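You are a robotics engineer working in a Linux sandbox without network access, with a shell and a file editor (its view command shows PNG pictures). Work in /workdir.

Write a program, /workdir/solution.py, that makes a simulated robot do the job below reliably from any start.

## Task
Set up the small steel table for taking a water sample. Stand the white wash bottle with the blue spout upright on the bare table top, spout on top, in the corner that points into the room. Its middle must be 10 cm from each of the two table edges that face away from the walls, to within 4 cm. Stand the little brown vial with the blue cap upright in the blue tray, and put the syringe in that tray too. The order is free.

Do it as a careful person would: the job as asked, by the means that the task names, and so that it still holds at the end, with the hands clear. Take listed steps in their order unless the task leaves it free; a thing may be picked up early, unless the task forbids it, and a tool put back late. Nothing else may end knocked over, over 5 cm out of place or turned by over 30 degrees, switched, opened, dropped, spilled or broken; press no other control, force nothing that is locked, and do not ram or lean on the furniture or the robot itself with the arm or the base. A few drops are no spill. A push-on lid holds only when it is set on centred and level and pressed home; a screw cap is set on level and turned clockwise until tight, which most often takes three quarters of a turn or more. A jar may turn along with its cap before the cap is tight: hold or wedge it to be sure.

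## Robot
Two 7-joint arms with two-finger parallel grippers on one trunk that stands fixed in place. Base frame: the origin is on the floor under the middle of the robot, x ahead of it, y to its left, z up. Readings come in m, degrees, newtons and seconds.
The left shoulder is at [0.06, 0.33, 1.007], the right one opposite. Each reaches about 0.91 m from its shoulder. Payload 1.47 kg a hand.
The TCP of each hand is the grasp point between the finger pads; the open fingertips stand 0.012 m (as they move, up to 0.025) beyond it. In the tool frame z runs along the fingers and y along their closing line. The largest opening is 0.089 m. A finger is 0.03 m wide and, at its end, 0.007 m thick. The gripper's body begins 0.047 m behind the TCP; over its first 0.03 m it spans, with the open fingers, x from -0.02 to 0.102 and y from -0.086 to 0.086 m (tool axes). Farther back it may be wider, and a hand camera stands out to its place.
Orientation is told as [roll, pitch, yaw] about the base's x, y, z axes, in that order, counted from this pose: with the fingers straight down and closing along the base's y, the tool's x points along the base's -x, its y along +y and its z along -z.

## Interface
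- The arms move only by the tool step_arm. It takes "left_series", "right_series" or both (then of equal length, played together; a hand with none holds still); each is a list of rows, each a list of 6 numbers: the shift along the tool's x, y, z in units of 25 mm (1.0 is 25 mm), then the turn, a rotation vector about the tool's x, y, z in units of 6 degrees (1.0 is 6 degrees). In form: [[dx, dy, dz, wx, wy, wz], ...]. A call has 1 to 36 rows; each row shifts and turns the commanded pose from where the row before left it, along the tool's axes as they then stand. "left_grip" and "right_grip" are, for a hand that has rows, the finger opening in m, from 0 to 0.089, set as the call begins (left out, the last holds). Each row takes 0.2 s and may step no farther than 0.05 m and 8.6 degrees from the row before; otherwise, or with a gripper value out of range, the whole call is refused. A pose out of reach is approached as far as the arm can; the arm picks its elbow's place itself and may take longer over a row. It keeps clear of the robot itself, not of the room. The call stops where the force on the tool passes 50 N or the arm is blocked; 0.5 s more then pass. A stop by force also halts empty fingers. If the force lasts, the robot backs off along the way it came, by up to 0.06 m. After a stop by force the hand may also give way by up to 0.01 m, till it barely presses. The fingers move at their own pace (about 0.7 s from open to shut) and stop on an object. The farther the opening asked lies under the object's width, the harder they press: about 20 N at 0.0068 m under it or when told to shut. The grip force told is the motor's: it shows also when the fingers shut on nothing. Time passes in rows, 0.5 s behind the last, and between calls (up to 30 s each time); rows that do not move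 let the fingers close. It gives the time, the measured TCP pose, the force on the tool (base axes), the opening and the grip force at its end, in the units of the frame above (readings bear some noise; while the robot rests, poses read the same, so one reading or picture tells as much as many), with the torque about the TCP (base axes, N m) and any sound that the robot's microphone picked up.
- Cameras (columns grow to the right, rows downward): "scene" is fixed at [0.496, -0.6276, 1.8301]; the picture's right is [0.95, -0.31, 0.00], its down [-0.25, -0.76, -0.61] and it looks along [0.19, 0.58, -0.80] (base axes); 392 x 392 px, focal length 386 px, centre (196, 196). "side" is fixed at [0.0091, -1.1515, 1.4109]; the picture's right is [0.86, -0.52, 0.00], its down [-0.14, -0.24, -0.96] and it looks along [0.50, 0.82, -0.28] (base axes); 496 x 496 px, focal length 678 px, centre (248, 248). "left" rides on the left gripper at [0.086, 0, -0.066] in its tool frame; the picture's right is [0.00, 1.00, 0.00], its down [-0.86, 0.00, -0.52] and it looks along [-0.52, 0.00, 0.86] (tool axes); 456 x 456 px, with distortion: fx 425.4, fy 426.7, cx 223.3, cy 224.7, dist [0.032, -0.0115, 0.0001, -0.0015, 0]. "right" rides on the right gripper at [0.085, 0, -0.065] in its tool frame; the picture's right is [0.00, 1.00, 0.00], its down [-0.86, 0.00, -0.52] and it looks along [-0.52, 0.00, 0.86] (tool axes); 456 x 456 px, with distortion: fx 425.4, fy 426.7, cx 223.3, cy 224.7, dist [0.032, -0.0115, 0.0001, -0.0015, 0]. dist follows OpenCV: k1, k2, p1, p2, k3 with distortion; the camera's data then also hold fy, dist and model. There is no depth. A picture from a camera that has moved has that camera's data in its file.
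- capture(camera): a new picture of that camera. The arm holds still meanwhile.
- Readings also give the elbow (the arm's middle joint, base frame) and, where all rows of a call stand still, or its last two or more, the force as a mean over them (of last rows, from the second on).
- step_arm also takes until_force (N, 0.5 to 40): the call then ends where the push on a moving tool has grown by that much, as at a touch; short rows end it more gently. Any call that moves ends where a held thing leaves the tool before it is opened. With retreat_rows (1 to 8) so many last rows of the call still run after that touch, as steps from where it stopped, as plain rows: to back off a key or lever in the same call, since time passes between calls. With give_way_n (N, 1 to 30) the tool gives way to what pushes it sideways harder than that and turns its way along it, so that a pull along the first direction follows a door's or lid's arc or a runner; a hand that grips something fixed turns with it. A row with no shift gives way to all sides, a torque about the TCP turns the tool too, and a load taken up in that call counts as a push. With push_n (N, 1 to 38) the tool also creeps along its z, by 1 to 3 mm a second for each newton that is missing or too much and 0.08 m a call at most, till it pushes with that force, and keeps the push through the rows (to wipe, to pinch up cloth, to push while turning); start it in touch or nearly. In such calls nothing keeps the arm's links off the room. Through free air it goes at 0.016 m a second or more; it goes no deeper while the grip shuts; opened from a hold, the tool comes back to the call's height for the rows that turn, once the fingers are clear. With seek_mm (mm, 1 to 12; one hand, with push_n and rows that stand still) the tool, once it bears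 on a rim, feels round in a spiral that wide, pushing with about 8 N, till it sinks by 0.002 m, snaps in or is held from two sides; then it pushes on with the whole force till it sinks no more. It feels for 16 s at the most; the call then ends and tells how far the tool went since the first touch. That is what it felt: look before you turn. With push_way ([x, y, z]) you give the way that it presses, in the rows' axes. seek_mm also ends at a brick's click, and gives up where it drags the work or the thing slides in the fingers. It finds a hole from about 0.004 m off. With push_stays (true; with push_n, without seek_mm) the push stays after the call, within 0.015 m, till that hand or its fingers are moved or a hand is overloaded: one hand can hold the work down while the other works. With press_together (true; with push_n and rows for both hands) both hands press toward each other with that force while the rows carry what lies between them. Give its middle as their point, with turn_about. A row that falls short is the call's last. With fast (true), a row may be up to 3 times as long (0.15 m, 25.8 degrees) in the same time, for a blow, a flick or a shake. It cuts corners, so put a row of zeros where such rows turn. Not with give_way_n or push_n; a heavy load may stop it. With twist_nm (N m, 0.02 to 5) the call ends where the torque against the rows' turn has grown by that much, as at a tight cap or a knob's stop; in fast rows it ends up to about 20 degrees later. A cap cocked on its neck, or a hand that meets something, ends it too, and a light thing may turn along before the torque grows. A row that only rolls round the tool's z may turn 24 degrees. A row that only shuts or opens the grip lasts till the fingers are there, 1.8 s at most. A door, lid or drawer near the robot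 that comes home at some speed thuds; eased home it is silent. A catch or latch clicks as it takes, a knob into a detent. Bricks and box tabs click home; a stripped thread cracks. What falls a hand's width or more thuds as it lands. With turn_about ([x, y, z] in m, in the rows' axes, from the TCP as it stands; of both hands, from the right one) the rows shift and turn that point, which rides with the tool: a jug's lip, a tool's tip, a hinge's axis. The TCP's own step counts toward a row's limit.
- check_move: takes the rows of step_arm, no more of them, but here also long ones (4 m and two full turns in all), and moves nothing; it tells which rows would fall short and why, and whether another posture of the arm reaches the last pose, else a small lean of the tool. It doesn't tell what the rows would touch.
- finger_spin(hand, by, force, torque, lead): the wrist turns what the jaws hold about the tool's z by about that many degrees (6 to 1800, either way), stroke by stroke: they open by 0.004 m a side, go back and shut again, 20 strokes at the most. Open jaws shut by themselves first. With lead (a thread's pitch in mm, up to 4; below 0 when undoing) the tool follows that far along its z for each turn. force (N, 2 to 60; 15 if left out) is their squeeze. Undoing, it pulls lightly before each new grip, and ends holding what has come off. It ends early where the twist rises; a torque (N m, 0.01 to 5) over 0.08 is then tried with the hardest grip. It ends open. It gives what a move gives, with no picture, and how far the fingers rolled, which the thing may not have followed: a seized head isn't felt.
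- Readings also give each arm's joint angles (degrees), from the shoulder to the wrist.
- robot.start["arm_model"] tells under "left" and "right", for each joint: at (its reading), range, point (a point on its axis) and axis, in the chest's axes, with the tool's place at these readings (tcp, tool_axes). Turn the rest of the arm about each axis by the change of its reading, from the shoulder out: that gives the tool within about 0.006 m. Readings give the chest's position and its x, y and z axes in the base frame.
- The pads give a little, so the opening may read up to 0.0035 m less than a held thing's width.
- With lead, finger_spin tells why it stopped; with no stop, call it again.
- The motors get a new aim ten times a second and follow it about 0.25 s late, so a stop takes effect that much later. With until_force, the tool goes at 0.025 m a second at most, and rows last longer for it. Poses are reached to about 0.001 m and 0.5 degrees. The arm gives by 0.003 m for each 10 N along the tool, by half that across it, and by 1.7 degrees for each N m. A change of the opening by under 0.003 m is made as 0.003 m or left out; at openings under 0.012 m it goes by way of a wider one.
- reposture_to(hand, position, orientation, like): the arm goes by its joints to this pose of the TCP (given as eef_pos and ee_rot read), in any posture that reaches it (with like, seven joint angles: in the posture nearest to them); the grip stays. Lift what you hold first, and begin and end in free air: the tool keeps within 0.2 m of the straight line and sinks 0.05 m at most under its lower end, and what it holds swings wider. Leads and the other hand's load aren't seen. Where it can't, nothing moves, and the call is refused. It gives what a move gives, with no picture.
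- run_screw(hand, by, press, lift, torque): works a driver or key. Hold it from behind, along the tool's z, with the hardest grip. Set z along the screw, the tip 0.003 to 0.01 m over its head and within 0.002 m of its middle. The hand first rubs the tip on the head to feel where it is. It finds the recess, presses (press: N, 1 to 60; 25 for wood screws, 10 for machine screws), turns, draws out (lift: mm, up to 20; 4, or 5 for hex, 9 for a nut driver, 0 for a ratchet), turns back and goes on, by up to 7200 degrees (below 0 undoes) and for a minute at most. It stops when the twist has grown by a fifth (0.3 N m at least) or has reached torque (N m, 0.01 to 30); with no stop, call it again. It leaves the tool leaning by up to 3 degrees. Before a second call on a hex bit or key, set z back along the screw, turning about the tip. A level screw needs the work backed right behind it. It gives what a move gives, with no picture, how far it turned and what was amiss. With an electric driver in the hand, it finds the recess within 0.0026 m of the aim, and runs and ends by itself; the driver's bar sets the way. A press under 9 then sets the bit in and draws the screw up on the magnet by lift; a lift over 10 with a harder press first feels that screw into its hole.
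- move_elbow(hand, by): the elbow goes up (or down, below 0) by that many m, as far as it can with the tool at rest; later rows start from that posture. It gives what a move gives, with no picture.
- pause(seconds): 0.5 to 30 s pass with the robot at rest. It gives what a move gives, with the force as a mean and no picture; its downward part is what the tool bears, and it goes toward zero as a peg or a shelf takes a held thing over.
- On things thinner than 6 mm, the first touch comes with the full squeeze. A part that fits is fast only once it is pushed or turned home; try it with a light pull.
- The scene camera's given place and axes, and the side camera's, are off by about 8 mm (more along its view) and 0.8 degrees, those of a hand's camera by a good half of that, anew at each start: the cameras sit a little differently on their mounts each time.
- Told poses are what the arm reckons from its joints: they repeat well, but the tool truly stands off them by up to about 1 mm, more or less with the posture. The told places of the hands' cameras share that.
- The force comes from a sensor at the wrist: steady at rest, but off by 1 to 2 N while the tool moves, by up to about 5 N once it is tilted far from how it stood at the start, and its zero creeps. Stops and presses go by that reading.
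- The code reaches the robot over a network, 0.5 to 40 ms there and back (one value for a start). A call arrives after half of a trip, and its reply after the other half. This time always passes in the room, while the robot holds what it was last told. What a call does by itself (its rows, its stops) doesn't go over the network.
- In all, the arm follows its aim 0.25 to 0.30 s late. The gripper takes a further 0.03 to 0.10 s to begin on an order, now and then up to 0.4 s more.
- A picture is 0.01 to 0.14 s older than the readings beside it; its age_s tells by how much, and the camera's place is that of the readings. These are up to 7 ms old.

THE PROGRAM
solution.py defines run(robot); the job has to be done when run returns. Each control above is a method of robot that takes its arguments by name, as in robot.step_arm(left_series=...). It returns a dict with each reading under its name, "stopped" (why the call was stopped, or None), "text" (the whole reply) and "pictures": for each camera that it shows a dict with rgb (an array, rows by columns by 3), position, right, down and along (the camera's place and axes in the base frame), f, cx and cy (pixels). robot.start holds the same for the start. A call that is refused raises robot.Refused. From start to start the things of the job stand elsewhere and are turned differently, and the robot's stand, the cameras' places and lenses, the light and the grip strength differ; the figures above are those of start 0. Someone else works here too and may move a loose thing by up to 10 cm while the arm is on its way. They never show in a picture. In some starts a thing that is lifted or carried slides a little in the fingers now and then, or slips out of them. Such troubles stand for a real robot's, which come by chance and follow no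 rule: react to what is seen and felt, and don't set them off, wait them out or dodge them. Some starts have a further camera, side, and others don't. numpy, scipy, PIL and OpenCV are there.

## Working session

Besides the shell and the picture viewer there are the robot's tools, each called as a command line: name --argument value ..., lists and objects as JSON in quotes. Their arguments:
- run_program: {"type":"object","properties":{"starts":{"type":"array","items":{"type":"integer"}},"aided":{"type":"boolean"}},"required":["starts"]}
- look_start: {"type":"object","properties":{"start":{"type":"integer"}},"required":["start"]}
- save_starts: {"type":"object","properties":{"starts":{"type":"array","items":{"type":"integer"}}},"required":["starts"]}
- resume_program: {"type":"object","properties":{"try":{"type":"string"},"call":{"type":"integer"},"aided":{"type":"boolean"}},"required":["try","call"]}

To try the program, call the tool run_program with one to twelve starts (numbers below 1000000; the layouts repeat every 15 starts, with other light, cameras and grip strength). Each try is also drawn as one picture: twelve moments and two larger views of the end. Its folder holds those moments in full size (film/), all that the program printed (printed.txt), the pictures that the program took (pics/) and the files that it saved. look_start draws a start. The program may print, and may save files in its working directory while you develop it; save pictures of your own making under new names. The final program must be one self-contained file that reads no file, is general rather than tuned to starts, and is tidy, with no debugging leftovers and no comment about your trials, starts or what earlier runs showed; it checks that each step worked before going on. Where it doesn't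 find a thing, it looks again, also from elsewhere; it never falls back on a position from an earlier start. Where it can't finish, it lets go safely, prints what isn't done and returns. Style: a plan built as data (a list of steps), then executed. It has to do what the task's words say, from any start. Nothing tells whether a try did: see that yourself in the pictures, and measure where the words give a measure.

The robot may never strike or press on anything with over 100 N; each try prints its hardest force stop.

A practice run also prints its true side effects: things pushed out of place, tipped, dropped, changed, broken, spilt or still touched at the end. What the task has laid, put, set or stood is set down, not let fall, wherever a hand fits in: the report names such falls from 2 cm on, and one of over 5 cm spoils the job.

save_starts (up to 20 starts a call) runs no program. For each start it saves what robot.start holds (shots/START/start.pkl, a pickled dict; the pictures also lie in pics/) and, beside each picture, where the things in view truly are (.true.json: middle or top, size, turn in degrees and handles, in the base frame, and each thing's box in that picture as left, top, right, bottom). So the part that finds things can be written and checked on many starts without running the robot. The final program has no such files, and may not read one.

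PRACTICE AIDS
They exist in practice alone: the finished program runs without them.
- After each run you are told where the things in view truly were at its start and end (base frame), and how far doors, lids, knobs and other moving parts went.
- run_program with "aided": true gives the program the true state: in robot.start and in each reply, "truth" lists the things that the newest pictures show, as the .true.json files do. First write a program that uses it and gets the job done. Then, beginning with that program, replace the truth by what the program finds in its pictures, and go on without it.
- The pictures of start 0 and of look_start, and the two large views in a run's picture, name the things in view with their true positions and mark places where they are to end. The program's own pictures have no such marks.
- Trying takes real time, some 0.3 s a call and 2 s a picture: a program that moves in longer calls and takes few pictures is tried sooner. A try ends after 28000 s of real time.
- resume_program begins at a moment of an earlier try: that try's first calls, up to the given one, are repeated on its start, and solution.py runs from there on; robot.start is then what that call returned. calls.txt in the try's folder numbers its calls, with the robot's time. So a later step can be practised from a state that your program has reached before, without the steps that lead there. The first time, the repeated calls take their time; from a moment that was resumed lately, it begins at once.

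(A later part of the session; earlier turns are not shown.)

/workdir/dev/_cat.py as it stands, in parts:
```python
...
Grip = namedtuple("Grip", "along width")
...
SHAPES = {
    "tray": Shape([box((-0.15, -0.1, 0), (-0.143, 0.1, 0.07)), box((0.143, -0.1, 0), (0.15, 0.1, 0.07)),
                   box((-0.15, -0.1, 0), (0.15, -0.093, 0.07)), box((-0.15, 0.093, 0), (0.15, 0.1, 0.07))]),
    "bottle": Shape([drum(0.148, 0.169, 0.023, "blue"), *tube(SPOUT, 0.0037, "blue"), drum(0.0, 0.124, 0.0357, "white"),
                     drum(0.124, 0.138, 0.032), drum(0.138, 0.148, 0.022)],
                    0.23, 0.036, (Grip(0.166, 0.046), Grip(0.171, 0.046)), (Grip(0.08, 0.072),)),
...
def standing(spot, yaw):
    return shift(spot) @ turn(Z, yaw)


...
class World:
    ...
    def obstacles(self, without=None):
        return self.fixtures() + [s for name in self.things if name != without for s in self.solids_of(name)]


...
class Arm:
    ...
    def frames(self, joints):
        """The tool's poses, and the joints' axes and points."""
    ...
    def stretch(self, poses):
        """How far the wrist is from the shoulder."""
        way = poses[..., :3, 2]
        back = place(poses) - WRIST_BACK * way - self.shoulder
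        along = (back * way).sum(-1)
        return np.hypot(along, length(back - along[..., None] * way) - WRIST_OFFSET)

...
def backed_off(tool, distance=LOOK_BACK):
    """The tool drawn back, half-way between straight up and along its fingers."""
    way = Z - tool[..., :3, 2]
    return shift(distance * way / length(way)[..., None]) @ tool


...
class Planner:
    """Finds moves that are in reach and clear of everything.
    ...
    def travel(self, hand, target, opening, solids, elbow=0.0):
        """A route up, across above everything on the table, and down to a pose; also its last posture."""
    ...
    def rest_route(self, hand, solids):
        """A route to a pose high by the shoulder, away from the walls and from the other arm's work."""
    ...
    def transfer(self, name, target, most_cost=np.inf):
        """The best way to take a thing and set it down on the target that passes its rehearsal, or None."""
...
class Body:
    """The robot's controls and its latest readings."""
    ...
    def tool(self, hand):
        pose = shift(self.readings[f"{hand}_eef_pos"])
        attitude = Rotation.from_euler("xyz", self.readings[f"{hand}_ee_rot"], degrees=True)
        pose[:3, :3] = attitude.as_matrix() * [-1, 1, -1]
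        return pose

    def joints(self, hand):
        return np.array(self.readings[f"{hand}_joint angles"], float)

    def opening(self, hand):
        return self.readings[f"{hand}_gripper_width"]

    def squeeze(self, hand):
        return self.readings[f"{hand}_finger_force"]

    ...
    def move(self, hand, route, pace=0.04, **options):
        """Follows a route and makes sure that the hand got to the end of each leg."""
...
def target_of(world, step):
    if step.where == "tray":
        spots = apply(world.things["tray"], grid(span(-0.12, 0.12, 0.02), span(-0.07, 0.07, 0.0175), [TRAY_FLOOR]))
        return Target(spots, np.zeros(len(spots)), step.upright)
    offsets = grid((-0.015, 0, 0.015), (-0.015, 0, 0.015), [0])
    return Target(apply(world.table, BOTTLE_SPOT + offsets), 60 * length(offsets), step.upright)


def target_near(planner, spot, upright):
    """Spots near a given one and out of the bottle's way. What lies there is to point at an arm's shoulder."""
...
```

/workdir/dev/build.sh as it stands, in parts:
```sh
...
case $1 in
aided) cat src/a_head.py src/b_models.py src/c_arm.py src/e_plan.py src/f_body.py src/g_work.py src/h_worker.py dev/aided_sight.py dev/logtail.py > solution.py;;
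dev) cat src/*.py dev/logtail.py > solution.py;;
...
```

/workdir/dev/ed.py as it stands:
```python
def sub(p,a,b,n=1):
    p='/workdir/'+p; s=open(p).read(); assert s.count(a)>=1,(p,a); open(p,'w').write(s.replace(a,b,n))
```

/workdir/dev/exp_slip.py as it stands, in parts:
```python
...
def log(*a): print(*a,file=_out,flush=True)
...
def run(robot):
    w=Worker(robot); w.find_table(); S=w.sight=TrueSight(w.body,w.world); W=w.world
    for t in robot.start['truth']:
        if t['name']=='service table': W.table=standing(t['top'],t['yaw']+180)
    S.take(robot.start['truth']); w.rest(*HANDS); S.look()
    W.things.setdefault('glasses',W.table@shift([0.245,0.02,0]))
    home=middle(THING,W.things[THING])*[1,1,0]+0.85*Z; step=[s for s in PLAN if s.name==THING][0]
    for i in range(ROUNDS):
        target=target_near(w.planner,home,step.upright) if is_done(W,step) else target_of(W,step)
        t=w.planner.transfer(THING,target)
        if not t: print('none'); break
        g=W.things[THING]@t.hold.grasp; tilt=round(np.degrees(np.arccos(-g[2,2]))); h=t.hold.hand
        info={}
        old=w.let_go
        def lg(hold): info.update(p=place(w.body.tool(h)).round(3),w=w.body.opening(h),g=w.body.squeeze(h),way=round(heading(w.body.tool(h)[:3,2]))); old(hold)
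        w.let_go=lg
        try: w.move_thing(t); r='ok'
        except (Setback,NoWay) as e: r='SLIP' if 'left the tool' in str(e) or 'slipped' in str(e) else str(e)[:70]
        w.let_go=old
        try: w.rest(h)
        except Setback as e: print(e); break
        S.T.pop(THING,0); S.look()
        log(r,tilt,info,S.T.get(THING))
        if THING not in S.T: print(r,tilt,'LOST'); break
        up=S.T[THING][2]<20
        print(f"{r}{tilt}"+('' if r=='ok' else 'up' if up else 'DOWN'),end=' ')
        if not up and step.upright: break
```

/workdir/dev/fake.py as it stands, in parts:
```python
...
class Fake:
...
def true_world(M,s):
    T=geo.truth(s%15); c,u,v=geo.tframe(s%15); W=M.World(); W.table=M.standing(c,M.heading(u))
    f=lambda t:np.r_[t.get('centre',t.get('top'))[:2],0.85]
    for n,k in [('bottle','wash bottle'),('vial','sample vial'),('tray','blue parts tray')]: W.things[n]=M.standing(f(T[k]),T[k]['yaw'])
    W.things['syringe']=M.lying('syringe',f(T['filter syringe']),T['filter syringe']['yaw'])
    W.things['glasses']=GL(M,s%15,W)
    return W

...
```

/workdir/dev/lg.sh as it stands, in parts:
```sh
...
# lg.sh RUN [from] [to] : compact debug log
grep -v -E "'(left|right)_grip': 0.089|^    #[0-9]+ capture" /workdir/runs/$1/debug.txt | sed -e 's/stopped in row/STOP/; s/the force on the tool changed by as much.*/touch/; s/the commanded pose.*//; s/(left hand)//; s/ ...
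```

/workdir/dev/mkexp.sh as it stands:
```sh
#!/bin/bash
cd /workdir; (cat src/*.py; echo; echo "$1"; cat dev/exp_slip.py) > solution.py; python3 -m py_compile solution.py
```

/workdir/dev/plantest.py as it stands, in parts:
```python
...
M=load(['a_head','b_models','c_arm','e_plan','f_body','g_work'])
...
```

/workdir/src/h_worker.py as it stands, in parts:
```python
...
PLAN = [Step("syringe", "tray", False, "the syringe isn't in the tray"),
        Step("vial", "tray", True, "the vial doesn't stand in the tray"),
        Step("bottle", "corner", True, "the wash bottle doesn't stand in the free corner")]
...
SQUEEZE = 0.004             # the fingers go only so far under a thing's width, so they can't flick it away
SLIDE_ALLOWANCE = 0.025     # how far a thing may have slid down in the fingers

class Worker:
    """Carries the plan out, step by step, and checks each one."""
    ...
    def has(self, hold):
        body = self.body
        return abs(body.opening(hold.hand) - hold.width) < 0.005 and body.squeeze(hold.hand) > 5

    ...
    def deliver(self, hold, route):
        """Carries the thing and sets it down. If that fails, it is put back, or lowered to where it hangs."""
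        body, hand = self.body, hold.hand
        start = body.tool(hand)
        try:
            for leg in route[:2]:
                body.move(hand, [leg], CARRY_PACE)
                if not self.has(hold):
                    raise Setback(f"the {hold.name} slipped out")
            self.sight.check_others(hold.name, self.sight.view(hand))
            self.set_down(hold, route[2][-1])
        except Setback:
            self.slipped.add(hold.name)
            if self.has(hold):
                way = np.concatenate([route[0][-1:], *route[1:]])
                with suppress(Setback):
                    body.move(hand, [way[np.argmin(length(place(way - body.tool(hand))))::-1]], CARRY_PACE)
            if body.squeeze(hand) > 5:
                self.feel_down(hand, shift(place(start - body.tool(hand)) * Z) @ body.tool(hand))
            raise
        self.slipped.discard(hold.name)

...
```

run_program --starts '[106,110,113,2]' --aided true

```text
start 106: the program ran to its end; ended at 221 s after 124 calls; force stops 0; side effects: none; picture: runs/016_start106/film.png
truly, at the start (base frame, m): sample vial middle [0.525, 0.15, 0.88], turned 27.0 degrees; blue parts tray top [0.894, 0.118, 0.854], turned 32.0 degrees; filter syringe middle [0.735, 0.286, 0.861], turned 142.0 degrees; wash bottle middle [0.867, -0.333, 0.965], turned 102.0 degrees; service table top [0.785, 0.007, 0.85], turned 135.0 degrees; water polisher flush button middle [0.433, 0.462, 1.06], slid to -0.0 (shut 0.0, open 0.003); water polisher power switch middle [0.346, 0.544, 1.06], turned to 90.0 degrees (shut 0.0, open 90.0); water polisher feed valve middle [0.341, 0.51, 0.951], turned to 90.0 degrees (shut 0.0, open 90.0)
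truly, at the end (base frame, m): sample vial middle [0.525, 0.15, 0.88], turned 27.0 degrees; blue parts tray top [0.894, 0.118, 0.854], turned 32.0 degrees; filter syringe middle [0.735, 0.286, 0.861], turned 142.0 degrees; wash bottle middle [0.479, 0.06, 0.965], turned 150.0 degrees; service table top [0.785, 0.007, 0.85], turned 135.0 degrees; water polisher flush button middle [0.433, 0.462, 1.06], slid to -0.0 (shut 0.0, open 0.003); water polisher power switch middle [0.346, 0.544, 1.06], turned to 90.0 degrees (shut 0.0, open 90.0); water polisher feed valve middle [0.341, 0.51, 0.951], turned to 90.0 degrees (shut 0.0, open 90.0)
truly, parts that move: water polisher flush button slides from 0 (shut) to 3 (open) mm: -0 at the start, -0 to -0 on the way, -0 at the end; water polisher power switch turns from 0 (shut) to 90 (open) degrees: 90 at the start, 90 to 90 on the way, 90 at the end; water polisher feed valve turns from 0 (shut) to 90 (open) degrees: 90 at the start, 90 to 90 on the way, 90 at the end
ok80 ok80 ok80 ok80 ok80

start 110: the program ran to its end; ended at 179 s after 112 calls; force stops 0; side effects: none; picture: runs/016_start110/film.png
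truly, at the start (base frame, m): sample vial middle [0.606, 0.054, 0.88], turned -56.0 degrees; blue parts tray top [0.846, 0.151, 0.854], turned 58.0 degrees; filter syringe middle [0.672, 0.291, 0.861], turned -63.0 degrees; wash bottle middle [0.839, -0.339, 0.965], turned -106.0 degrees; service table top [0.785, 0.007, 0.85], turned 135.0 degrees; water polisher flush button middle [0.433, 0.462, 1.06], slid to -0.0 (shut 0.0, open 0.003); water polisher power switch middle [0.346, 0.544, 1.06], turned to 90.0 degrees (shut 0.0, open 90.0); water polisher feed valve middle [0.341, 0.51, 0.951], turned to 90.0 degrees (shut 0.0, open 90.0)
truly, at the end (base frame, m): sample vial middle [0.606, 0.054, 0.88], turned -56.0 degrees; blue parts tray top [0.846, 0.151, 0.854], turned 58.0 degrees; filter syringe middle [0.672, 0.291, 0.861], turned -63.0 degrees; wash bottle middle [0.854, -0.344, 0.965], turned -107.0 degrees; service table top [0.785, 0.007, 0.85], turned 135.0 degrees; water polisher flush button middle [0.433, 0.462, 1.06], slid to -0.0 (shut 0.0, open 0.003); water polisher power switch middle [0.346, 0.544, 1.06], turned to 90.0 degrees (shut 0.0, open 90.0); water polisher feed valve middle [0.341, 0.51, 0.951], turned to 90.0 degrees (shut 0.0, open 90.0)
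truly, parts that move: water polisher flush button slides from 0 (shut) to 3 (open) mm: -0 at the start, -0 to -0 on the way, -0 at the end; water polisher power switch turns from 0 (shut) to 90 (open) degrees: 90 at the start, 90 to 90 on the way, 90 at the end; water polisher feed valve turns from 0 (shut) to 90 (open) degrees: 90 at the start, 90 to 90 on the way, 90 at the end
the fingers didn't close on the bottle70up SLIP70up the bottle didn't come down as it should70up the bottle didn't come down as it should70up SLIP80up

start 113: the program ran to its end; ended at 159 s after 105 calls; force stops 0; side effects: none; picture: runs/016_start113/film.png
truly, at the start (base frame, m): sample vial middle [0.552, -0.139, 0.88], turned -139.0 degrees; blue parts tray top [0.817, 0.076, 0.854], turned 42.0 degrees; filter syringe middle [0.436, -0.089, 0.861], turned 167.0 degrees; wash bottle middle [0.845, -0.431, 0.965], turned 137.0 degrees; service table top [0.75, -0.099, 0.85], turned 135.0 degrees; water polisher feed valve middle [0.305, 0.404, 0.951], turned to 90.0 degrees (shut 0.0, open 90.0)
truly, at the end (base frame, m): sample vial middle [0.552, -0.139, 0.88], turned -139.0 degrees; blue parts tray top [0.817, 0.076, 0.854], turned 42.0 degrees; filter syringe middle [0.436, -0.089, 0.861], turned 167.0 degrees; wash bottle middle [0.452, -0.006, 0.965], turned 113.0 degrees; service table top [0.75, -0.099, 0.85], turned 135.0 degrees; water polisher power switch middle [0.31, 0.438, 1.06], turned to 90.0 degrees (shut 0.0, open 90.0); water polisher feed valve middle [0.305, 0.404, 0.951], turned to 90.0 degrees (shut 0.0, open 90.0)
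truly, parts that move: water polisher feed valve turns from 0 (shut) to 90 (open) degrees: 90 at the start, 90 to 90 on the way, 90 at the end; water polisher power switch turns from 0 (shut) to 90 (open) degrees: 90 at the start, 90 to 90 on the way, 90 at the end
ok80 the fingers didn't close on the bottle70up the fingers didn't close on the bottle70up SLIP70up SLIP70up

start 2: the program ran to its end; ended at 75 s after 41 calls; force stops 0; side effects: goggles tipped; wash bottle tipped; goggles was pushed out of place; wash bottle was dropped, not set down; picture: runs/016_start2/film.png
truly, at the start (base frame, m): sample vial middle [0.49, -0.105, 0.88], turned 97.0 degrees; blue parts tray top [0.788, 0.009, 0.854], turned 23.0 degrees; filter syringe middle [0.627, 0.159, 0.861], turned 57.0 degrees; wash bottle middle [0.7, -0.23, 0.965], turned -42.0 degrees; service table top [0.75, -0.028, 0.85], turned 135.0 degrees; water polisher flush button middle [0.398, 0.426, 1.06], slid to -0.0 (shut 0.0, open 0.003)
truly, at the end (base frame, m): sample vial middle [0.49, -0.105, 0.88], turned 97.0 degrees; blue parts tray top [0.788, 0.01, 0.854], turned 23.0 degrees; filter syringe middle [0.627, 0.159, 0.861], turned 57.0 degrees; wash bottle middle [0.886, -0.132, 0.887], turned -79.0 degrees; service table top [0.75, -0.028, 0.85], turned 135.0 degrees; water polisher flush button middle [0.398, 0.426, 1.06], slid to -0.0 (shut 0.0, open 0.003); water polisher power switch middle [0.31, 0.509, 1.06], turned to 90.0 degrees (shut 0.0, open 90.0); water polisher feed valve middle [0.305, 0.475, 0.951], turned to 90.0 degrees (shut 0.0, open 90.0)
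truly, parts that move: water polisher flush button slides from 0 (shut) to 3 (open) mm: -0 at the start, -0 to -0 on the way, -0 at the end; water polisher power switch turns from 0 (shut) to 90 (open) degrees: 90 at the start, 90 to 90 on the way, 90 at the end; water polisher feed valve turns from 0 (shut) to 90 (open) degrees: 90 at the start, 90 to 90 on the way, 90 at the end
the fingers didn't close on the bottle70up SLIP70DOWN
```

```bash
cd /workdir && for r in runs/016_*; do echo == $r; cat $r/debug.txt; done; tail -12 runs/016_start2/calls.txt | cut -c1-260; grep -n "come down" -B3 runs/016_start110/printed.txt | head; grep -n -i -E "left the|thud|slid" runs/016_start11*/calls.txt | cut -c1-300
```

```text
== runs/016_start106
ok 80 {'p': array([0.476, 0.052, 0.946]), 'w': 0.0706, 'g': 7.8, 'way': 45} ([0.477, 0.059, 0.965], 151.0, 0)
ok 80 {'p': array([ 0.853, -0.314,  0.961]), 'w': 0.0698, 'g': 7.2, 'way': 0} ([0.859, -0.31, 0.965], 104.0, 0)
ok 80 {'p': array([0.476, 0.052, 0.95 ]), 'w': 0.0695, 'g': 6.4, 'way': 45} ([0.48, 0.061, 0.965], 154.0, 0)
ok 80 {'p': array([ 0.853, -0.315,  0.962]), 'w': 0.0698, 'g': 7.9, 'way': 0} ([0.859, -0.311, 0.965], 106.0, 0)
ok 80 {'p': array([0.477, 0.052, 0.946]), 'w': 0.0698, 'g': 10.7, 'way': 45} ([0.479, 0.06, 0.965], 150.0, 0)
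== runs/016_start110
the fingers didn't close on the bottle 70 {'p': array([ 0.833, -0.336,  0.962]), 'w': 0.0703, 'g': 4.8, 'way': -1} ([0.839, -0.339, 0.965], -106.0, 0)
SLIP 70 {'p': array([ 0.833, -0.335,  0.987]), 'w': 0.0701, 'g': 4.7, 'way': 0} ([0.84, -0.339, 0.965], -114.0, 0)
the bottle didn't come down as it should 70 {'p': array([ 0.655, -0.14 ,  0.989]), 'w': 0.0688, 'g': 1.3, 'way': 26} ([0.645, -0.149, 0.965], -89.0, 0)
the bottle didn't come down as it should 70 {'p': array([0.477, 0.052, 0.962]), 'w': 0.0701, 'g': 4.8, 'way': 45} ([0.484, 0.053, 0.965], -61.0, 0)
SLIP 80 {'p': array([ 0.827, -0.34 ,  0.985]), 'w': 0.0701, 'g': 4.7, 'way': 0} ([0.854, -0.344, 0.965], -107.0, 0)
== runs/016_start113
ok 80 {'p': array([ 0.44 , -0.032,  0.944]), 'w': 0.0707, 'g': 6.7, 'way': 30} ([0.442, -0.026, 0.965], 166.0, 0)
the fingers didn't close on the bottle 70 {'p': array([ 0.442, -0.031,  0.963]), 'w': 0.0697, 'g': 4.6, 'way': 46} ([0.441, -0.024, 0.965], 167.0, 0)
the fingers didn't close on the bottle 70 {'p': array([ 0.44 , -0.031,  0.963]), 'w': 0.0697, 'g': 3.5, 'way': 47} ([0.44, -0.023, 0.965], 167.0, 0)
SLIP 70 {'p': array([ 0.439, -0.029,  0.987]), 'w': 0.0697, 'g': 4.3, 'way': 47} ([0.444, -0.006, 0.965], 131.0, 0)
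SLIP 70 {'p': array([ 0.44 , -0.032,  0.988]), 'w': 0.0684, 'g': 0.9, 'way': 30} ([0.452, -0.006, 0.965], 113.0, 0)
== runs/016_start2
the fingers didn't close on the bottle 70 {'p': array([ 0.691, -0.229,  0.962]), 'w': 0.0696, 'g': 4.1, 'way': 18} ([0.7, -0.23, 0.965], -42.0, 0)
SLIP 70 {'p': array([ 0.69 , -0.229,  1.062]), 'w': 0.0696, 'g': 4.6, 'way': 18} ([0.886, -0.132, 0.887], -79.0, 91)
30 59.4 s step_arm
31 63.0 s step_arm
32 63.0 s capture
33 64.0 s step_arm
34 66.4 s step_arm
35 67.4 s step_arm
36 69.4 s step_arm
37 70.3 s step_arm
38 72.1 s reposture_to
39 74.1 s reposture_to
40 74.9 s step_arm
41 74.9 s capture
1:the fingers didn't close on the bottle70up SLIP70up the bottle didn't come down as it should70up the bottle didn't come down as it should70up SLIP80up 
```

View /workdir/runs/016_start2/film.png

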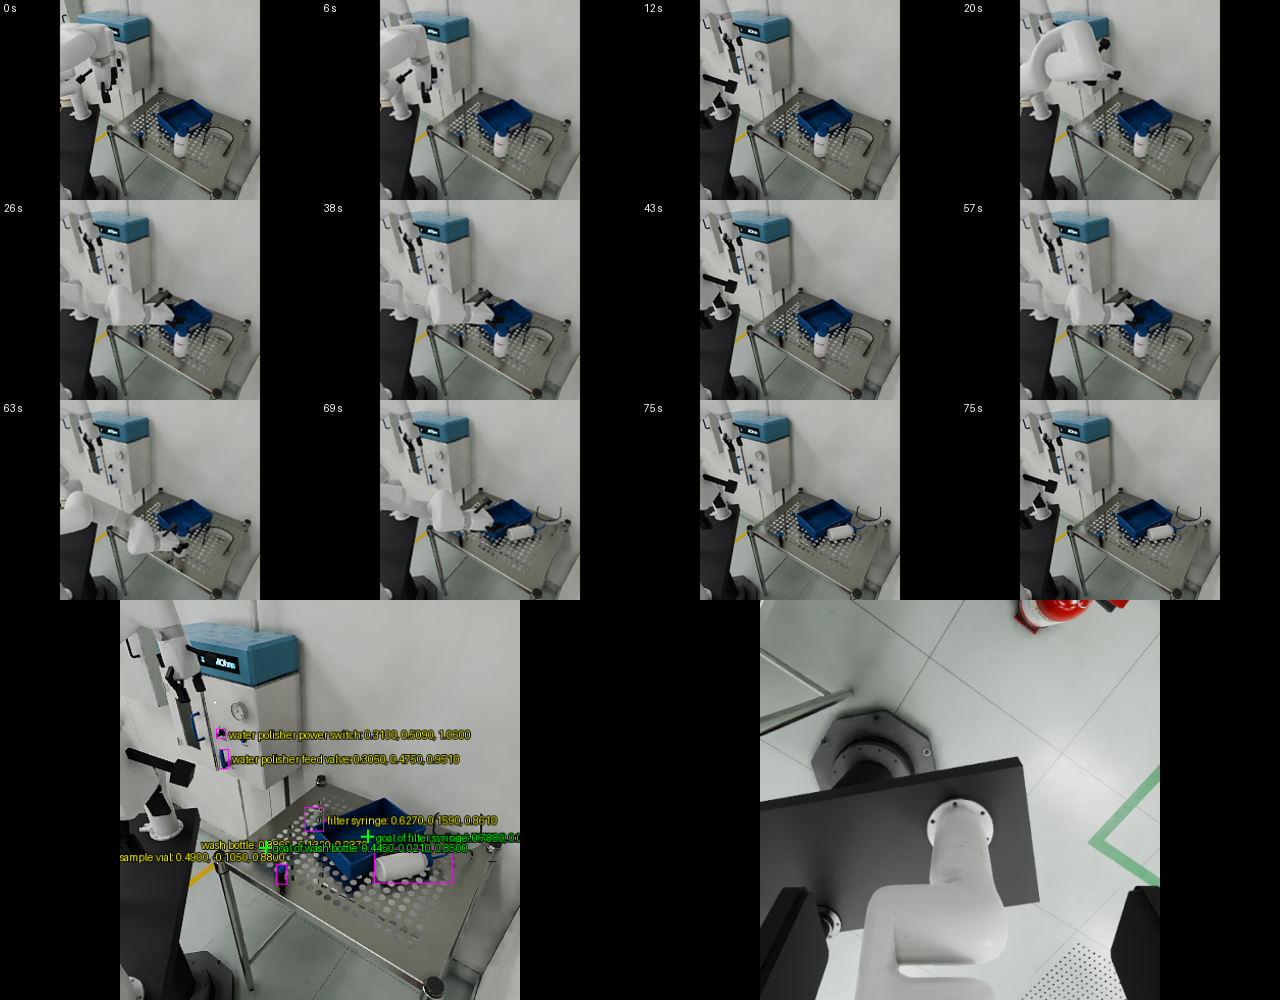

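```bash
cd /workdir && cat dev/ed.py && python3 - <<'E'
import sys; sys.path.insert(0,'dev')
from ed import sub
sub('src/h_worker.py',"""abs(body.opening(hold.hand) - hold.width) < 0.005 and body.squeeze(hold.hand) > 5""","""abs(body.opening(hold.hand) - hold.width) < 0.005 and body.squeeze(hold.hand) > HELD""")
sub('src/h_worker.py',"""            if body.squeeze(hand) > 5:""","""            if body.squeeze(hand) > TOUCHED:""")
sub('src/h_worker.py',"""SLIDE_ALLOWANCE = 0.025 ""","""HELD, TOUCHED = 2.0, 0.6    # grip forces, N
SLIDE_ALLOWANCE = 0.025 """)
sub('dev/exp_slip.py',"""    w=Worker(robot);""","""    class Spy:
        start=robot.start; Refused=robot.Refused
        def __getattr__(s,n):
            def f(**k):
                o=getattr(robot,n)(**k)
                if n=='step_arm':
                    h='left' if 'left_series' in k else 'right'
                    if o[h+'_finger_force']>0.5 or o['stopped'] or s.__dict__.get('was'): log('    ',o['time'],o[h+'_eef_pos'],o[h+'_gripper_width'],o[h+'_finger_force'],o[h+'_wrist_force'],(o['stopped'] or '')[:100],o.get('sound',''))
                    s.__dict__['was']=o[h+'_finger_force']>0.5
                return o
            return f
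    w=Worker(Spy());""")
E
dev/mkexp.sh "THING='bottle'; ROUNDS=6; SQUEEZE=0.0055; BEST_TILT,TILT_SPREAD=80,40; SHAPES['bottle'].standing_grips=(Grip(0.085,0.072),Grip(0.095,0.072),Grip(0.11,0.072))"
```

```text
def sub(p,a,b,n=1):
    p='/workdir/'+p; s=open(p).read(); assert s.count(a)>=1,(p,a); open(p,'w').write(s.replace(a,b,n))
```

run_program --starts '[110,113,117,2]' --aided true

```text
start 110: the program ran to its end; ended at 280 s after 158 calls; force stops 0; side effects: none; picture: runs/017_start110/film.png
truly, at the start (base frame, m): sample vial middle [0.606, 0.054, 0.88], turned -56.0 degrees; blue parts tray top [0.846, 0.151, 0.854], turned 58.0 degrees; filter syringe middle [0.672, 0.291, 0.861], turned -63.0 degrees; wash bottle middle [0.839, -0.339, 0.965], turned -106.0 degrees; service table top [0.785, 0.007, 0.85], turned 135.0 degrees; water polisher flush button middle [0.433, 0.462, 1.06], slid to -0.0 (shut 0.0, open 0.003); water polisher power switch middle [0.346, 0.544, 1.06], turned to 90.0 degrees (shut 0.0, open 90.0); water polisher feed valve middle [0.341, 0.51, 0.951], turned to 90.0 degrees (shut 0.0, open 90.0)
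truly, at the end (base frame, m): sample vial middle [0.606, 0.054, 0.88], turned -56.0 degrees; blue parts tray top [0.846, 0.151, 0.854], turned 58.0 degrees; filter syringe middle [0.672, 0.291, 0.861], turned -63.0 degrees; wash bottle middle [0.497, 0.05, 0.965], turned -81.0 degrees; service table top [0.785, 0.007, 0.85], turned 135.0 degrees; water polisher flush button middle [0.433, 0.462, 1.06], slid to -0.0 (shut 0.0, open 0.003); water polisher power switch middle [0.346, 0.544, 1.06], turned to 90.0 degrees (shut 0.0, open 90.0); water polisher feed valve middle [0.341, 0.51, 0.951], turned to 90.0 degrees (shut 0.0, open 90.0)
truly, parts that move: water polisher flush button slides from 0 (shut) to 3 (open) mm: -0 at the start, -0 to -0 on the way, -0 at the end; water polisher power switch turns from 0 (shut) to 90 (open) degrees: 90 at the start, 90 to 90 on the way, 90 at the end; water polisher feed valve turns from 0 (shut) to 90 (open) degrees: 90 at the start, 90 to 90 on the way, 90 at the end
ok70 ok80 the bottle didn't come down as it should70up the bottle didn't come down as it should70up ok70 the bottle didn't come down as it should80up

start 113: the program ran to its end; ended at 219 s after 123 calls; force stops 0; side effects: none; picture: runs/017_start113/film.png
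truly, at the start (base frame, m): sample vial middle [0.552, -0.139, 0.88], turned -139.0 degrees; blue parts tray top [0.817, 0.076, 0.854], turned 42.0 degrees; filter syringe middle [0.436, -0.089, 0.861], turned 167.0 degrees; wash bottle middle [0.845, -0.431, 0.965], turned 137.0 degrees; service table top [0.75, -0.099, 0.85], turned 135.0 degrees; water polisher feed valve middle [0.305, 0.404, 0.951], turned to 90.0 degrees (shut 0.0, open 90.0)
truly, at the end (base frame, m): sample vial middle [0.552, -0.139, 0.88], turned -139.0 degrees; blue parts tray top [0.817, 0.076, 0.854], turned 42.0 degrees; filter syringe middle [0.436, -0.089, 0.861], turned 167.0 degrees; wash bottle middle [0.425, -0.039, 0.965], turned -162.0 degrees; service table top [0.75, -0.099, 0.85], turned 135.0 degrees; water polisher power switch middle [0.31, 0.438, 1.06], turned to 90.0 degrees (shut 0.0, open 90.0); water polisher feed valve middle [0.305, 0.404, 0.951], turned to 90.0 degrees (shut 0.0, open 90.0)
truly, parts that move: water polisher feed valve turns from 0 (shut) to 90 (open) degrees: 90 at the start, 90 to 90 on the way, 90 at the end; water polisher power switch turns from 0 (shut) to 90 (open) degrees: 90 at the start, 90 to 90 on the way, 90 at the end
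the bottle didn't come down as it should80up ok80 the bottle didn't come down as it should80up the right hand didn't get there: it fell short80up the right hand didn't get there: it fell short80up the right hand didn't get there: it fell short80up

start 117: the program ran to its end; ended at 95 s after 49 calls; force stops 0; side effects: none; picture: runs/017_start117/film.png
truly, at the start (base frame, m): sample vial middle [0.529, 0.165, 0.88], turned 1.0 degrees; blue parts tray top [0.827, 0.115, 0.854], turned 45.0 degrees; filter syringe middle [0.749, 0.369, 0.861], turned 139.0 degrees; wash bottle middle [0.882, -0.21, 0.965], turned -177.0 degrees; service table top [0.785, 0.007, 0.85], turned 135.0 degrees; water polisher flush button middle [0.433, 0.462, 1.06], slid to -0.0 (shut 0.0, open 0.003); water polisher power switch middle [0.346, 0.544, 1.06], turned to 90.0 degrees (shut 0.0, open 90.0)
truly, at the end (base frame, m): sample vial middle [0.529, 0.165, 0.88], turned 1.0 degrees; blue parts tray top [0.827, 0.115, 0.854], turned 45.0 degrees; filter syringe middle [0.749, 0.369, 0.861], turned 139.0 degrees; wash bottle middle [0.882, -0.21, 0.965], turned -177.0 degrees; service table top [0.785, 0.007, 0.85], turned 135.0 degrees; water polisher flush button middle [0.433, 0.462, 1.06], slid to -0.0 (shut 0.0, open 0.003); water polisher power switch middle [0.346, 0.544, 1.06], turned to 90.0 degrees (shut 0.0, open 90.0); water polisher feed valve middle [0.341, 0.51, 0.951], turned to 90.0 degrees (shut 0.0, open 90.0)
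truly, parts that move: water polisher flush button slides from 0 (shut) to 3 (open) mm: -0 at the start, -0 to -0 on the way, -0 at the end; water polisher power switch turns from 0 (shut) to 90 (open) degrees: 90 at the start, 90 to 90 on the way, 90 at the end; water polisher feed valve turns from 0 (shut) to 90 (open) degrees: 90 at the start, 90 to 90 on the way, 90 at the end
a move was refused: it found no way there; nothing moved80up a move was refused: it found no way there; nothing moved80up a move was refused: it found no way there; nothing moved80up a move was refused: it found no way there; nothing moved80up a move was refused: it found no way there; nothing moved80up a move was refused: it found no way there; nothing moved80up

start 2: the program ran to its end; ended at 269 s after 138 calls; force stops 0; side effects: none; picture: runs/017_start2/film.png
truly, at the start (base frame, m): sample vial middle [0.49, -0.105, 0.88], turned 97.0 degrees; blue parts tray top [0.788, 0.009, 0.854], turned 23.0 degrees; filter syringe middle [0.627, 0.159, 0.861], turned 57.0 degrees; wash bottle middle [0.7, -0.23, 0.965], turned -42.0 degrees; service table top [0.75, -0.028, 0.85], turned 135.0 degrees; water polisher flush button middle [0.398, 0.426, 1.06], slid to -0.0 (shut 0.0, open 0.003)
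truly, at the end (base frame, m): sample vial middle [0.49, -0.105, 0.88], turned 97.0 degrees; blue parts tray top [0.788, 0.009, 0.854], turned 23.0 degrees; filter syringe middle [0.627, 0.159, 0.861], turned 57.0 degrees; wash bottle middle [0.704, -0.228, 0.965], turned -28.0 degrees; service table top [0.75, -0.028, 0.85], turned 135.0 degrees; water polisher flush button middle [0.398, 0.426, 1.06], slid to -0.0 (shut 0.0, open 0.003); water polisher power switch middle [0.31, 0.509, 1.06], turned to 90.0 degrees (shut 0.0, open 90.0); water polisher feed valve middle [0.305, 0.475, 0.951], turned to 90.0 degrees (shut 0.0, open 90.0)
truly, parts that move: water polisher flush button slides from 0 (shut) to 3 (open) mm: -0 at the start, -0 to -0 on the way, -0 at the end; water polisher power switch turns from 0 (shut) to 90 (open) degrees: 90 at the start, 90 to 90 on the way, 90 at the end; water polisher feed valve turns from 0 (shut) to 90 (open) degrees: 90 at the start, 90 to 90 on the way, 90 at the end
ok70 ok70 SLIP70up ok70 the right hand didn't get there: stopped in row 17 (right hand): the f80up ok80
```

```bash
cd /workdir && for r in runs/017_start110 runs/017_start113 runs/017_start2; do echo == $r; cut -c1-190 $r/debug.txt | sed -e 's/stopped in row/STOP/; s/the force on the tool changed by as much.*/touch/; s/(right hand)//' | grep -v "^ok" | awk '{print}' | head -48; done
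```

```text
== runs/017_start110
     25.6 [0.8333, -0.3358, 0.9618] 0.0701 9.1 [-0.2, -0.5, 2.0]  
     26.7 [0.834, -0.3346, 0.9862] 0.0696 8.5 [0.2, 0.0, -2.2]  
     31.2 [0.6549, -0.1424, 0.9884] 0.0696 8.7 [0.4, -0.2, -2.2]  
     35.6 [0.4769, 0.053, 0.9883] 0.0696 9.2 [0.5, -0.3, -2.2]  
     40.4 [0.4763, 0.0529, 0.9619] 0.0696 8.7 [0.7, 0.0, -0.9] STOP 22 : touch
     41.3 [0.4763, 0.053, 0.9621] 0.0888 0.0 [0.4, -0.2, 1.8]  
     67.2 [0.4766, 0.0523, 0.9612] 0.0701 9.4 [0.4, -1.7, 2.3]  
     69.4 [0.4757, 0.0527, 0.9861] 0.0701 7.8 [0.5, -0.2, -1.9]  
     73.8 [0.6526, -0.1424, 0.9862] 0.0701 7.9 [0.5, 0.0, -2.0]  
     78.1 [0.8273, -0.3401, 0.9852] 0.0701 8.3 [0.5, -0.3, -2.0]  
     79.7 [0.8279, -0.3396, 0.9838] 0.0701 8.1 [0.1, 0.1, -0.3] STOP 5 : touch
     81.1 [0.8275, -0.3395, 0.9837] 0.0701 8.0 [0.7, 0.1, 0.4] STOP 4 : touch
     82.8 [0.8275, -0.3397, 0.9825] 0.0888 0.0 [0.5, -0.4, 2.3]  
     106.0 [0.8284, -0.3387, 0.963] 0.0701 9.0 [0.5, -0.7, 2.0]  
     107.4 [0.8289, -0.3377, 0.9895] 0.0701 8.8 [0.0, 1.0, 4.8]  
     111.9 [0.6541, -0.1465, 0.9895] 0.0701 9.1 [3.0, -2.1, 7.4]  
     116.2 [0.4742, 0.0513, 0.9876] 0.0701 8.8 [2.1, -1.5, 6.6]  
     117.4 [0.4739, 0.0516, 0.9875] 0.0701 9.1 [0.8, -1.4, 1.3] STOP 4 : touch
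     118.4 [0.4726, 0.0525, 0.9876] 0.0701 8.9 [0.7, -0.5, -0.4] STOP 2 : touch
     122.7 [0.6521, -0.1414, 0.9874] 0.0701 8.8 [-1.2, -0.3, 5.2]  
     127.0 [0.8272, -0.3386, 0.9876] 0.0701 8.0 [-0.7, 1.2, 4.9]  
     128.6 [0.8267, -0.3383, 0.9873] 0.0701 8.9 [0.3, 1.3, 3.5] STOP 5 : touch
     130.0 [0.8268, -0.3381, 0.9873] 0.0701 8.4 [0.3, 0.3, 3.0] STOP 4 : touch
     130.9 [0.8279, -0.338, 0.9873] 0.0888 0.0 [0.4, -0.3, 1.9]  
the bottle didn't come down as it should 70 {'p': array([ 0.827, -0.338,  0.987]), 'w': 0.0701, 'g': 8.4, 'way': 0} ([0.834, -0.341, 0.965], -107.0, 0)
     155.3 [0.8285, -0.3367, 0.9611] 0.0701 9.1 [0.2, -1.7, 2.1]  
     157.0 [0.8288, -0.3362, 0.9877] 0.0696 8.8 [0.7, -0.3, -2.1]  
     161.9 [0.6472, -0.1373, 0.9909] 0.0716 14.2 [1.1, -1.6, 5.2]  
     166.0 [0.477, 0.0503, 0.9908] 0.0708 12.4 [3.2, -2.9, 7.9]  
     166.8 [0.4757, 0.0507, 0.9908] 0.0716 13.2 [1.7, -0.5, 0.8] STOP 2 : touch
     168.0 [0.4754, 0.0517, 0.9909] 0.0716 14.3 [1.1, -0.4, -0.1] STOP 3 : touch
     172.3 [0.6507, -0.1397, 0.9912] 0.0716 14.2 [-0.5, 0.4, 6.0]  
     176.7 [0.8282, -0.3402, 0.9853] 0.0701 8.7 [0.3, 0.2, 0.3]  
     178.2 [0.8279, -0.3397, 0.9851] 0.0701 9.2 [-0.1, 0.5, 2.3] STOP 5 : touch
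     179.7 [0.8277, -0.3392, 0.9848] 0.0701 8.6 [0.0, 0.1, 2.6] STOP 5 : touch
     180.6 [0.8286, -0.3393, 0.9847] 0.0888 0.0 [0.5, -0.4, 2.0]  
the bottle didn't come down as it should 70 {'p': array([ 0.828, -0.339,  0.985]), 'w': 0.0701, 'g': 8.6, 'way': -2} ([0.83, -0.343, 0.965], -109.0, 0)
     206.6 [0.8245, -0.3392, 0.9623] 0.0701 8.6 [0.3, -0.3, 2.0]  
     207.7 [0.8242, -0.3381, 0.9864] 0.0701 8.1 [0.4, -0.4, -2.2]  
     212.0 [0.6449, -0.1392, 0.9875] 0.0696 8.0 [0.6, -0.5, -2.1]  
     216.2 [0.4765, 0.0529, 0.9866] 0.0696 8.3 [0.5, -0.4, -2.2]  
     218.7 [0.4766, 0.0524, 0.9771] 0.0696 8.7 [0.3, -0.4, -1.3] STOP 10 : touch
     220.1 [0.4769, 0.0526, 0.9769] 0.0696 7.9 [0.7, -0.3, -1.0] STOP 4 : touch
     221.2 [0.4769, 0.0527, 0.977] 0.0883 0.0 [0.5, -0.4, 2.1]  
     246.2 [0.4773, 0.0523, 0.9617] 0.0701 9.2 [0.3, -0.9, 2.0]  
     247.7 [0.4767, 0.053, 0.9863] 0.0701 10.8 [0.7, -1.0, 2.0]  
     252.0 [0.6523, -0.1438, 0.9862] 0.0701 10.2 [0.5, -0.4, 2.7]  
     256.3 [0.8269, -0.3385, 0.986] 0.0701 10.3 [-0.1, 1.1, 2.5]  
== runs/017_start113
     26.6 [0.8403, -0.4347, 0.9365] 0.0704 10.4 [-0.4, -0.7, 0.7]  
     28.1 [0.8409, -0.4325, 0.9621] 0.0707 9.9 [-0.4, 0.3, 3.0]  
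     33.0 [0.677, -0.1755, 0.9627] 0.0707 9.8 [0.9, -2.4, 4.6]  
     38.0 [0.4396, -0.0311, 0.9629] 0.0707 10.4 [2.1, -1.1, 6.2]  
     39.3 [0.4393, -0.0312, 0.9626] 0.0707 10.2 [-0.4, -0.6, 3.0] STOP 4 : touch
     40.4 [0.4392, -0.0311, 0.9626] 0.0707 10.2 [0.1, -0.2, 0.1] STOP 3 : touch
     45.4 [0.6753, -0.171, 0.9622] 0.0707 9.6 [-1.1, 0.8, 3.9]  
     50.3 [0.8394, -0.4349, 0.9616] 0.0707 9.7 [-1.6, 1.7, 5.4]  
     51.9 [0.839, -0.4348, 0.9614] 0.0707 10.2 [-0.6, 1.3, 2.2] STOP 5 : touch
     53.1 [0.8397, -0.4354, 0.9617] 0.0707 10.3 [-0.3, 0.5, 1.5] STOP 4 : touch
     54.1 [0.8396, -0.4355, 0.9616] 0.0884 0.0 [-0.5, -0.4, 0.7]  
the bottle didn't come down as it should 80 {'p': array([ 0.84 , -0.435,  0.962]), 'w': 0.0707, 'g': 10.3, 'way': 2} ([0.845, -0.43, 0.965], 139.0, 0)
     81.0 [0.8413, -0.4323, 0.9617] 0.07 8.9 [-0.5, -0.9, 0.9]  
     81.9 [0.8407, -0.4307, 0.9847] 0.07 8.3 [-0.4, -0.6, -3.2]  
     87.6 [0.6734, -0.1667, 0.9847] 0.0684 5.3 [-0.3, -0.6, -3.3]  
     92.4 [0.4406, -0.0327, 0.986] 0.0684 4.4 [-0.4, -0.3, -3.3]  
     94.8 [0.4409, -0.033, 0.9772] 0.0684 5.4 [-0.9, -0.8, -2.1] STOP 10 : touch
     96.0 [0.441, -0.0331, 0.9772] 0.0684 5.5 [-0.4, -0.4, -2.9] STOP 4 : touch
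     97.0 [0.4411, -0.0331, 0.9774] 0.0887 0.0 [-0.4, -0.4, 0.8]  
     124.5 [0.4376, -0.0316, 0.9363] 0.0697 8.3 [-0.5, -0.9, 1.0]  
     125.5 [0.4373, -0.0318, 0.9614] 0.0697 8.0 [-0.6, -0.5, -3.5]  
     130.2 [0.662, -0.1678, 0.9614] 0.0697 8.6 [-0.6, -0.3, -3.5]  
     134.9 [0.8166, -0.4214, 0.9609] 0.0684 6.3 [-0.8, -0.2, 1.0]  
     136.2 [0.8166, -0.4213, 0.9609] 0.0684 6.1 [-0.6, -0.8, -0.6] STOP 4 : touch
     137.5 [0.8166, -0.4209, 0.9609] 0.0684 6.4 [-0.8, -0.8, -1.1] STOP 4 : touch
     142.2 [0.6634, -0.1668, 0.9617] 0.0684 6.2 [-0.2, -0.4, -3.4]  
     146.9 [0.4378, -0.0321, 0.9618] 0.0684 5.7 [1.4, -1.2, 3.5]  
     148.2 [0.4378, -0.0322, 0.9613] 0.0684 6.3 [-0.8, -1.8, 2.0] STOP 4 : touch
     149.5 [0.4373, -0.032, 0.9611] 0.0684 6.3 [-0.2, -0.7, 1.2] STOP 4 : touch
     150.4 [0.4372, -0.032, 0.961] 0.0887 0.0 [-0.5, -0.5, 0.9]  
the bottle didn't come down as it should 80 {'p': array([ 0.437, -0.032,  0.961]), 'w': 0.0684, 'g': 6.3, 'way': 39} ([0.425, -0.039, 0.965], -162.0, 0)
the right hand didn't get there: it fell short 80 {} ([0.425, -0.039, 0.965], -162.0, 0)
the right hand didn't get there: it fell short 80 {} ([0.425, -0.039, 0.965], -162.0, 0)
the right hand didn't get there: it fell short 80 {} ([0.425, -0.039, 0.965], -162.0, 0)
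== runs/017_start2
     33.8 [0.6919, -0.2295, 0.9631] 0.0693 7.2 [-0.2, 0.4, 0.0]  
     36.2 [0.6903, -0.2296, 1.0614] 0.0693 7.4 [-0.6, -0.7, -4.0]  
     42.0 [0.4415, 0.0163, 1.0636] 0.0693 7.4 [-0.6, -0.3, -4.4]  
     46.2 [0.4406, 0.0164, 0.9876] 0.0693 6.8 [-0.3, -0.6, -4.2]  
     50.0 [0.4415, 0.0165, 0.9706] 0.0693 7.8 [-0.2, -0.8, -3.1] STOP 16 : touch
     51.3 [0.4414, 0.0169, 0.9706] 0.0693 7.5 [-1.0, -0.3, -3.0] STOP 4 : touch
     52.5 [0.4415, 0.0168, 0.9706] 0.0888 0.1 [-0.6, -0.5, -0.4]  
     77.1 [0.4598, 0.0355, 0.9631] 0.0693 9.2 [-0.8, -0.7, 0.3]  
     78.2 [0.4596, 0.0353, 0.9872] 0.0693 9.3 [-0.5, -0.7, -4.4]  
     79.2 [0.441, 0.0167, 0.9875] 0.0693 9.6 [-0.6, -0.3, -4.1]  
     83.8 [0.4423, 0.0172, 0.9642] 0.0693 8.9 [-0.7, 0.0, -3.5] STOP 20 : touch
     84.8 [0.4412, 0.0176, 0.965] 0.0888 0.1 [-0.5, -0.5, -0.2]  
     112.5 [0.4435, 0.0182, 0.9631] 0.0693 7.7 [-1.3, -0.4, 2.5]  
     114.4 [0.4438, 0.0176, 1.0316] 0.0663 0.0 [-0.5, -0.6, -0.1] STOP 6 : the held thing left the tool; the commanded pose is now the measured  
SLIP 70 {'p': array([0.444, 0.018, 1.032]), 'w': 0.0663, 'g': 0.0, 'way': 45} ([0.47, 0.041, 0.965], -17.0, 0)
     139.8 [0.4613, 0.0379, 0.9609] 0.0693 9.1 [0.0, -1.1, 0.3]  
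     140.8 [0.4609, 0.0383, 0.9869] 0.0693 9.4 [-0.6, -0.3, -4.2]  
     141.7 [0.4412, 0.0167, 0.9883] 0.0693 9.3 [-0.3, -0.4, -4.0]  
     146.7 [0.4413, 0.0171, 0.9614] 0.0693 9.3 [0.0, -0.4, -2.7] STOP 22 : touch
     147.7 [0.4413, 0.0171, 0.9615] 0.0888 0.0 [-0.2, -0.4, -0.3]  
     179.6 [0.4427, 0.0149, 0.9362] 0.07 9.9 [-0.8, -0.8, -0.3]  
     181.9 [0.4422, 0.0151, 1.0368] 0.0696 10.0 [-0.6, -0.3, -4.5]  
     187.7 [0.6949, -0.2282, 1.0359] 0.0696 11.0 [-0.7, -0.8, -3.9]  
     192.0 [0.6935, -0.2281, 0.9645] 0.0696 10.8 [-1.1, -0.8, -2.1] STOP 17 : touch
     199.4 [0.4436, 0.0153, 1.0363] 0.0686 6.0 [-0.3, -0.4, -4.2]  
     205.0 [0.4439, 0.0158, 0.9997] 0.0686 5.2 [-0.4, -0.6, -4.2]  
     209.3 [0.4441, 0.0164, 0.9774] 0.0686 5.6 [-0.2, -0.4, -3.0] STOP 19 : touch
     210.6 [0.4439, 0.0161, 0.9774] 0.0686 5.7 [-0.3, -0.4, -3.0] STOP 4 : touch
     212.0 [0.4439, 0.0161, 0.9775] 0.0884 0.0 [-0.7, -0.3, -0.5]  
the right hand didn't get there: STOP 17 : the f 80 {'p': array([0.444, 0.016, 0.977]), 'w': 0.0686, 'g': 5.7, 'way': 61} ([0.462, 0.039, 0.965], -7.0, 0)
     240.1 [0.4525, 0.0363, 0.961] 0.0709 12.3 [-0.8, -2.1, 0.7]  
     242.5 [0.4522, 0.0354, 1.0613] 0.0703 12.5 [-0.6, -0.7, -4.2]  
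     248.3 [0.6932, -0.229, 1.06] 0.0703 12.4 [-0.8, -0.5, -4.3]  
     252.4 [0.6937, -0.2268, 0.9862] 0.0703 12.6 [-0.6, -0.7, -3.8]  
     256.3 [0.6944, -0.2271, 0.9677] 0.0703 12.4 [0.0, -0.6, -2.8] STOP 17 : touch
     257.6 [0.6938, -0.2271, 0.9677] 0.0703 12.1 [-0.1, -0.6, -2.1] STOP 4 : touch
     258.6 [0.6938, -0.2272, 0.9679] 0.0888 0.1 [-0.6, -0.7, 0.0]  
```

```bash
cd /workdir
cat runs/017_start117/calls.txt | head -30 | tr '\n' ';'; echo; tail -32 runs/017_start113/calls.txt | tr '\n' ';'; echo
cat > dev/dbg.py <<'E'
from plantest import *
M.SHAPES['bottle'].standing_grips=(M.Grip(0.085,0.072),M.Grip(0.095,0.072),M.Grip(0.11,0.072)); M.BEST_TILT,M.TILT_SPREAD=80,40
for s in (12,8):
    R=Fake(M,s); B=M.Body(R); W=true_world(M,s); P=M.Planner(B,W)
    for h in M.HANDS: B.move(h,P.rest_route(h,W.obstacles()))
    if s==8:
        W.things['bottle']=M.standing([0.425,-0.039,.85],-162); tg=M.target_near(P,np.array([.845,-.431,.85]),True)
    else: tg=M.target_of(W,M.PLAN[2])
    T=P.transfer('bottle',tg); H=T.hold; g=W.things['bottle']@H.grasp; arm=B.arms[H.hand]
    print(s,H.hand,T.cost,H.elbow,'from',B.joints(H.hand),B.tool(H.hand)[:3,3])
    for leg in P.travel(H.hand,M.backed_off(g),H.opening,W.obstacles(),H.elbow)[0]:
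        if leg.ndim==2: t=arm.frames(leg[-1:])[0][0]; print(' J',leg[-1],t[:3,3],t[:3,2],arm.stretch(t))
        else: print(' C',leg[-1][:3,3],leg[-1][:3,2])
    print(arm.low,arm.high)
E
cd dev && OMP_NUM_THREADS=1 python3 dbg.py
```

```text
1 3.0 s reposture_to;2 5.1 s reposture_to;3 5.9 s step_arm;4 8.2 s reposture_to;5 10.3 s reposture_to;6 11.1 s step_arm;7 11.1 s capture;8 18.5 s step_arm;9 20.9 s reposture_to;10 22.6 s reposture_to;11 24.2 s reposture_to;12 25.0 s step_arm;13 25.0 s capture;14 32.5 s step_arm;15 34.9 s reposture_to;16 36.6 s reposture_to;17 38.4 s reposture_to;18 39.2 s step_arm;19 39.2 s capture;20 46.6 s step_arm;21 49.0 s reposture_to;22 50.8 s reposture_to;23 52.4 s reposture_to;24 53.1 s step_arm;25 53.2 s capture;26 60.5 s step_arm;27 63.0 s reposture_to;28 64.7 s reposture_to;29 66.3 s reposture_to;30 67.1 s step_arm;
92 171.5 s step_arm;93 172.3 s step_arm;94 173.5 s step_arm;95 175.3 s reposture_to;96 177.1 s reposture_to;97 179.0 s reposture_to;98 179.7 s step_arm;99 179.8 s capture;100 184.2 s step_arm;101 185.9 s reposture_to;102 187.5 s reposture_to;103 189.3 s reposture_to;104 191.2 s step_arm;105 191.9 s step_arm;106 193.2 s step_arm;107 195.0 s reposture_to;108 196.8 s reposture_to;109 198.6 s reposture_to;110 199.3 s step_arm;111 199.3 s capture;112 203.9 s step_arm;113 205.5 s reposture_to;114 207.2 s reposture_to;115 209.0 s reposture_to;116 210.9 s step_arm;117 211.6 s step_arm;118 212.8 s step_arm;119 214.6 s reposture_to;120 216.4 s reposture_to;121 218.2 s reposture_to;122 218.9 s step_arm;123 218.9 s capture;
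12 right 2.313312427073103 -40.0 from [ -0.014 -33.422  -0.001  89.264  -0.001 114.151  -0.013] [ 0.3   -0.33   1.307]
 C [ 0.3   -0.33   1.307] [ 0.174 -0.    -0.985]
 J [  31.801   30.509  -30.906   79.156  120.963   18.133 -109.204] [ 0.833 -0.226  1.15 ] [ 0.937  0.304 -0.174] 0.5361838463448542
 C [ 0.833 -0.226  0.99 ] [ 0.937  0.304 -0.174]
[-175. -116. -175.   -3. -175.  -95. -175.] [175. 118. 175. 181. 175. 178. 175.]
8 right 1.1636772654561929 0.0 from [-20.014 -33.434  -0.002  89.276   0.005 114.157  -0.017] [ 0.286 -0.412  1.307]
 C [ 0.286 -0.412  1.307] [ 0.163 -0.059 -0.985]
 J [  5.526 -48.701  18.358 166.472 -38.115 -28.094  46.082] [ 0.381 -0.067  1.15 ] [ 0.826  0.536 -0.174] 0.1950710585239458
 C [ 0.381 -0.067  1.   ] [ 0.826  0.536 -0.174]
[-175. -116. -175.   -3. -175.  -95. -175.] [175. 118. 175. 181. 175. 178. 175.]
```

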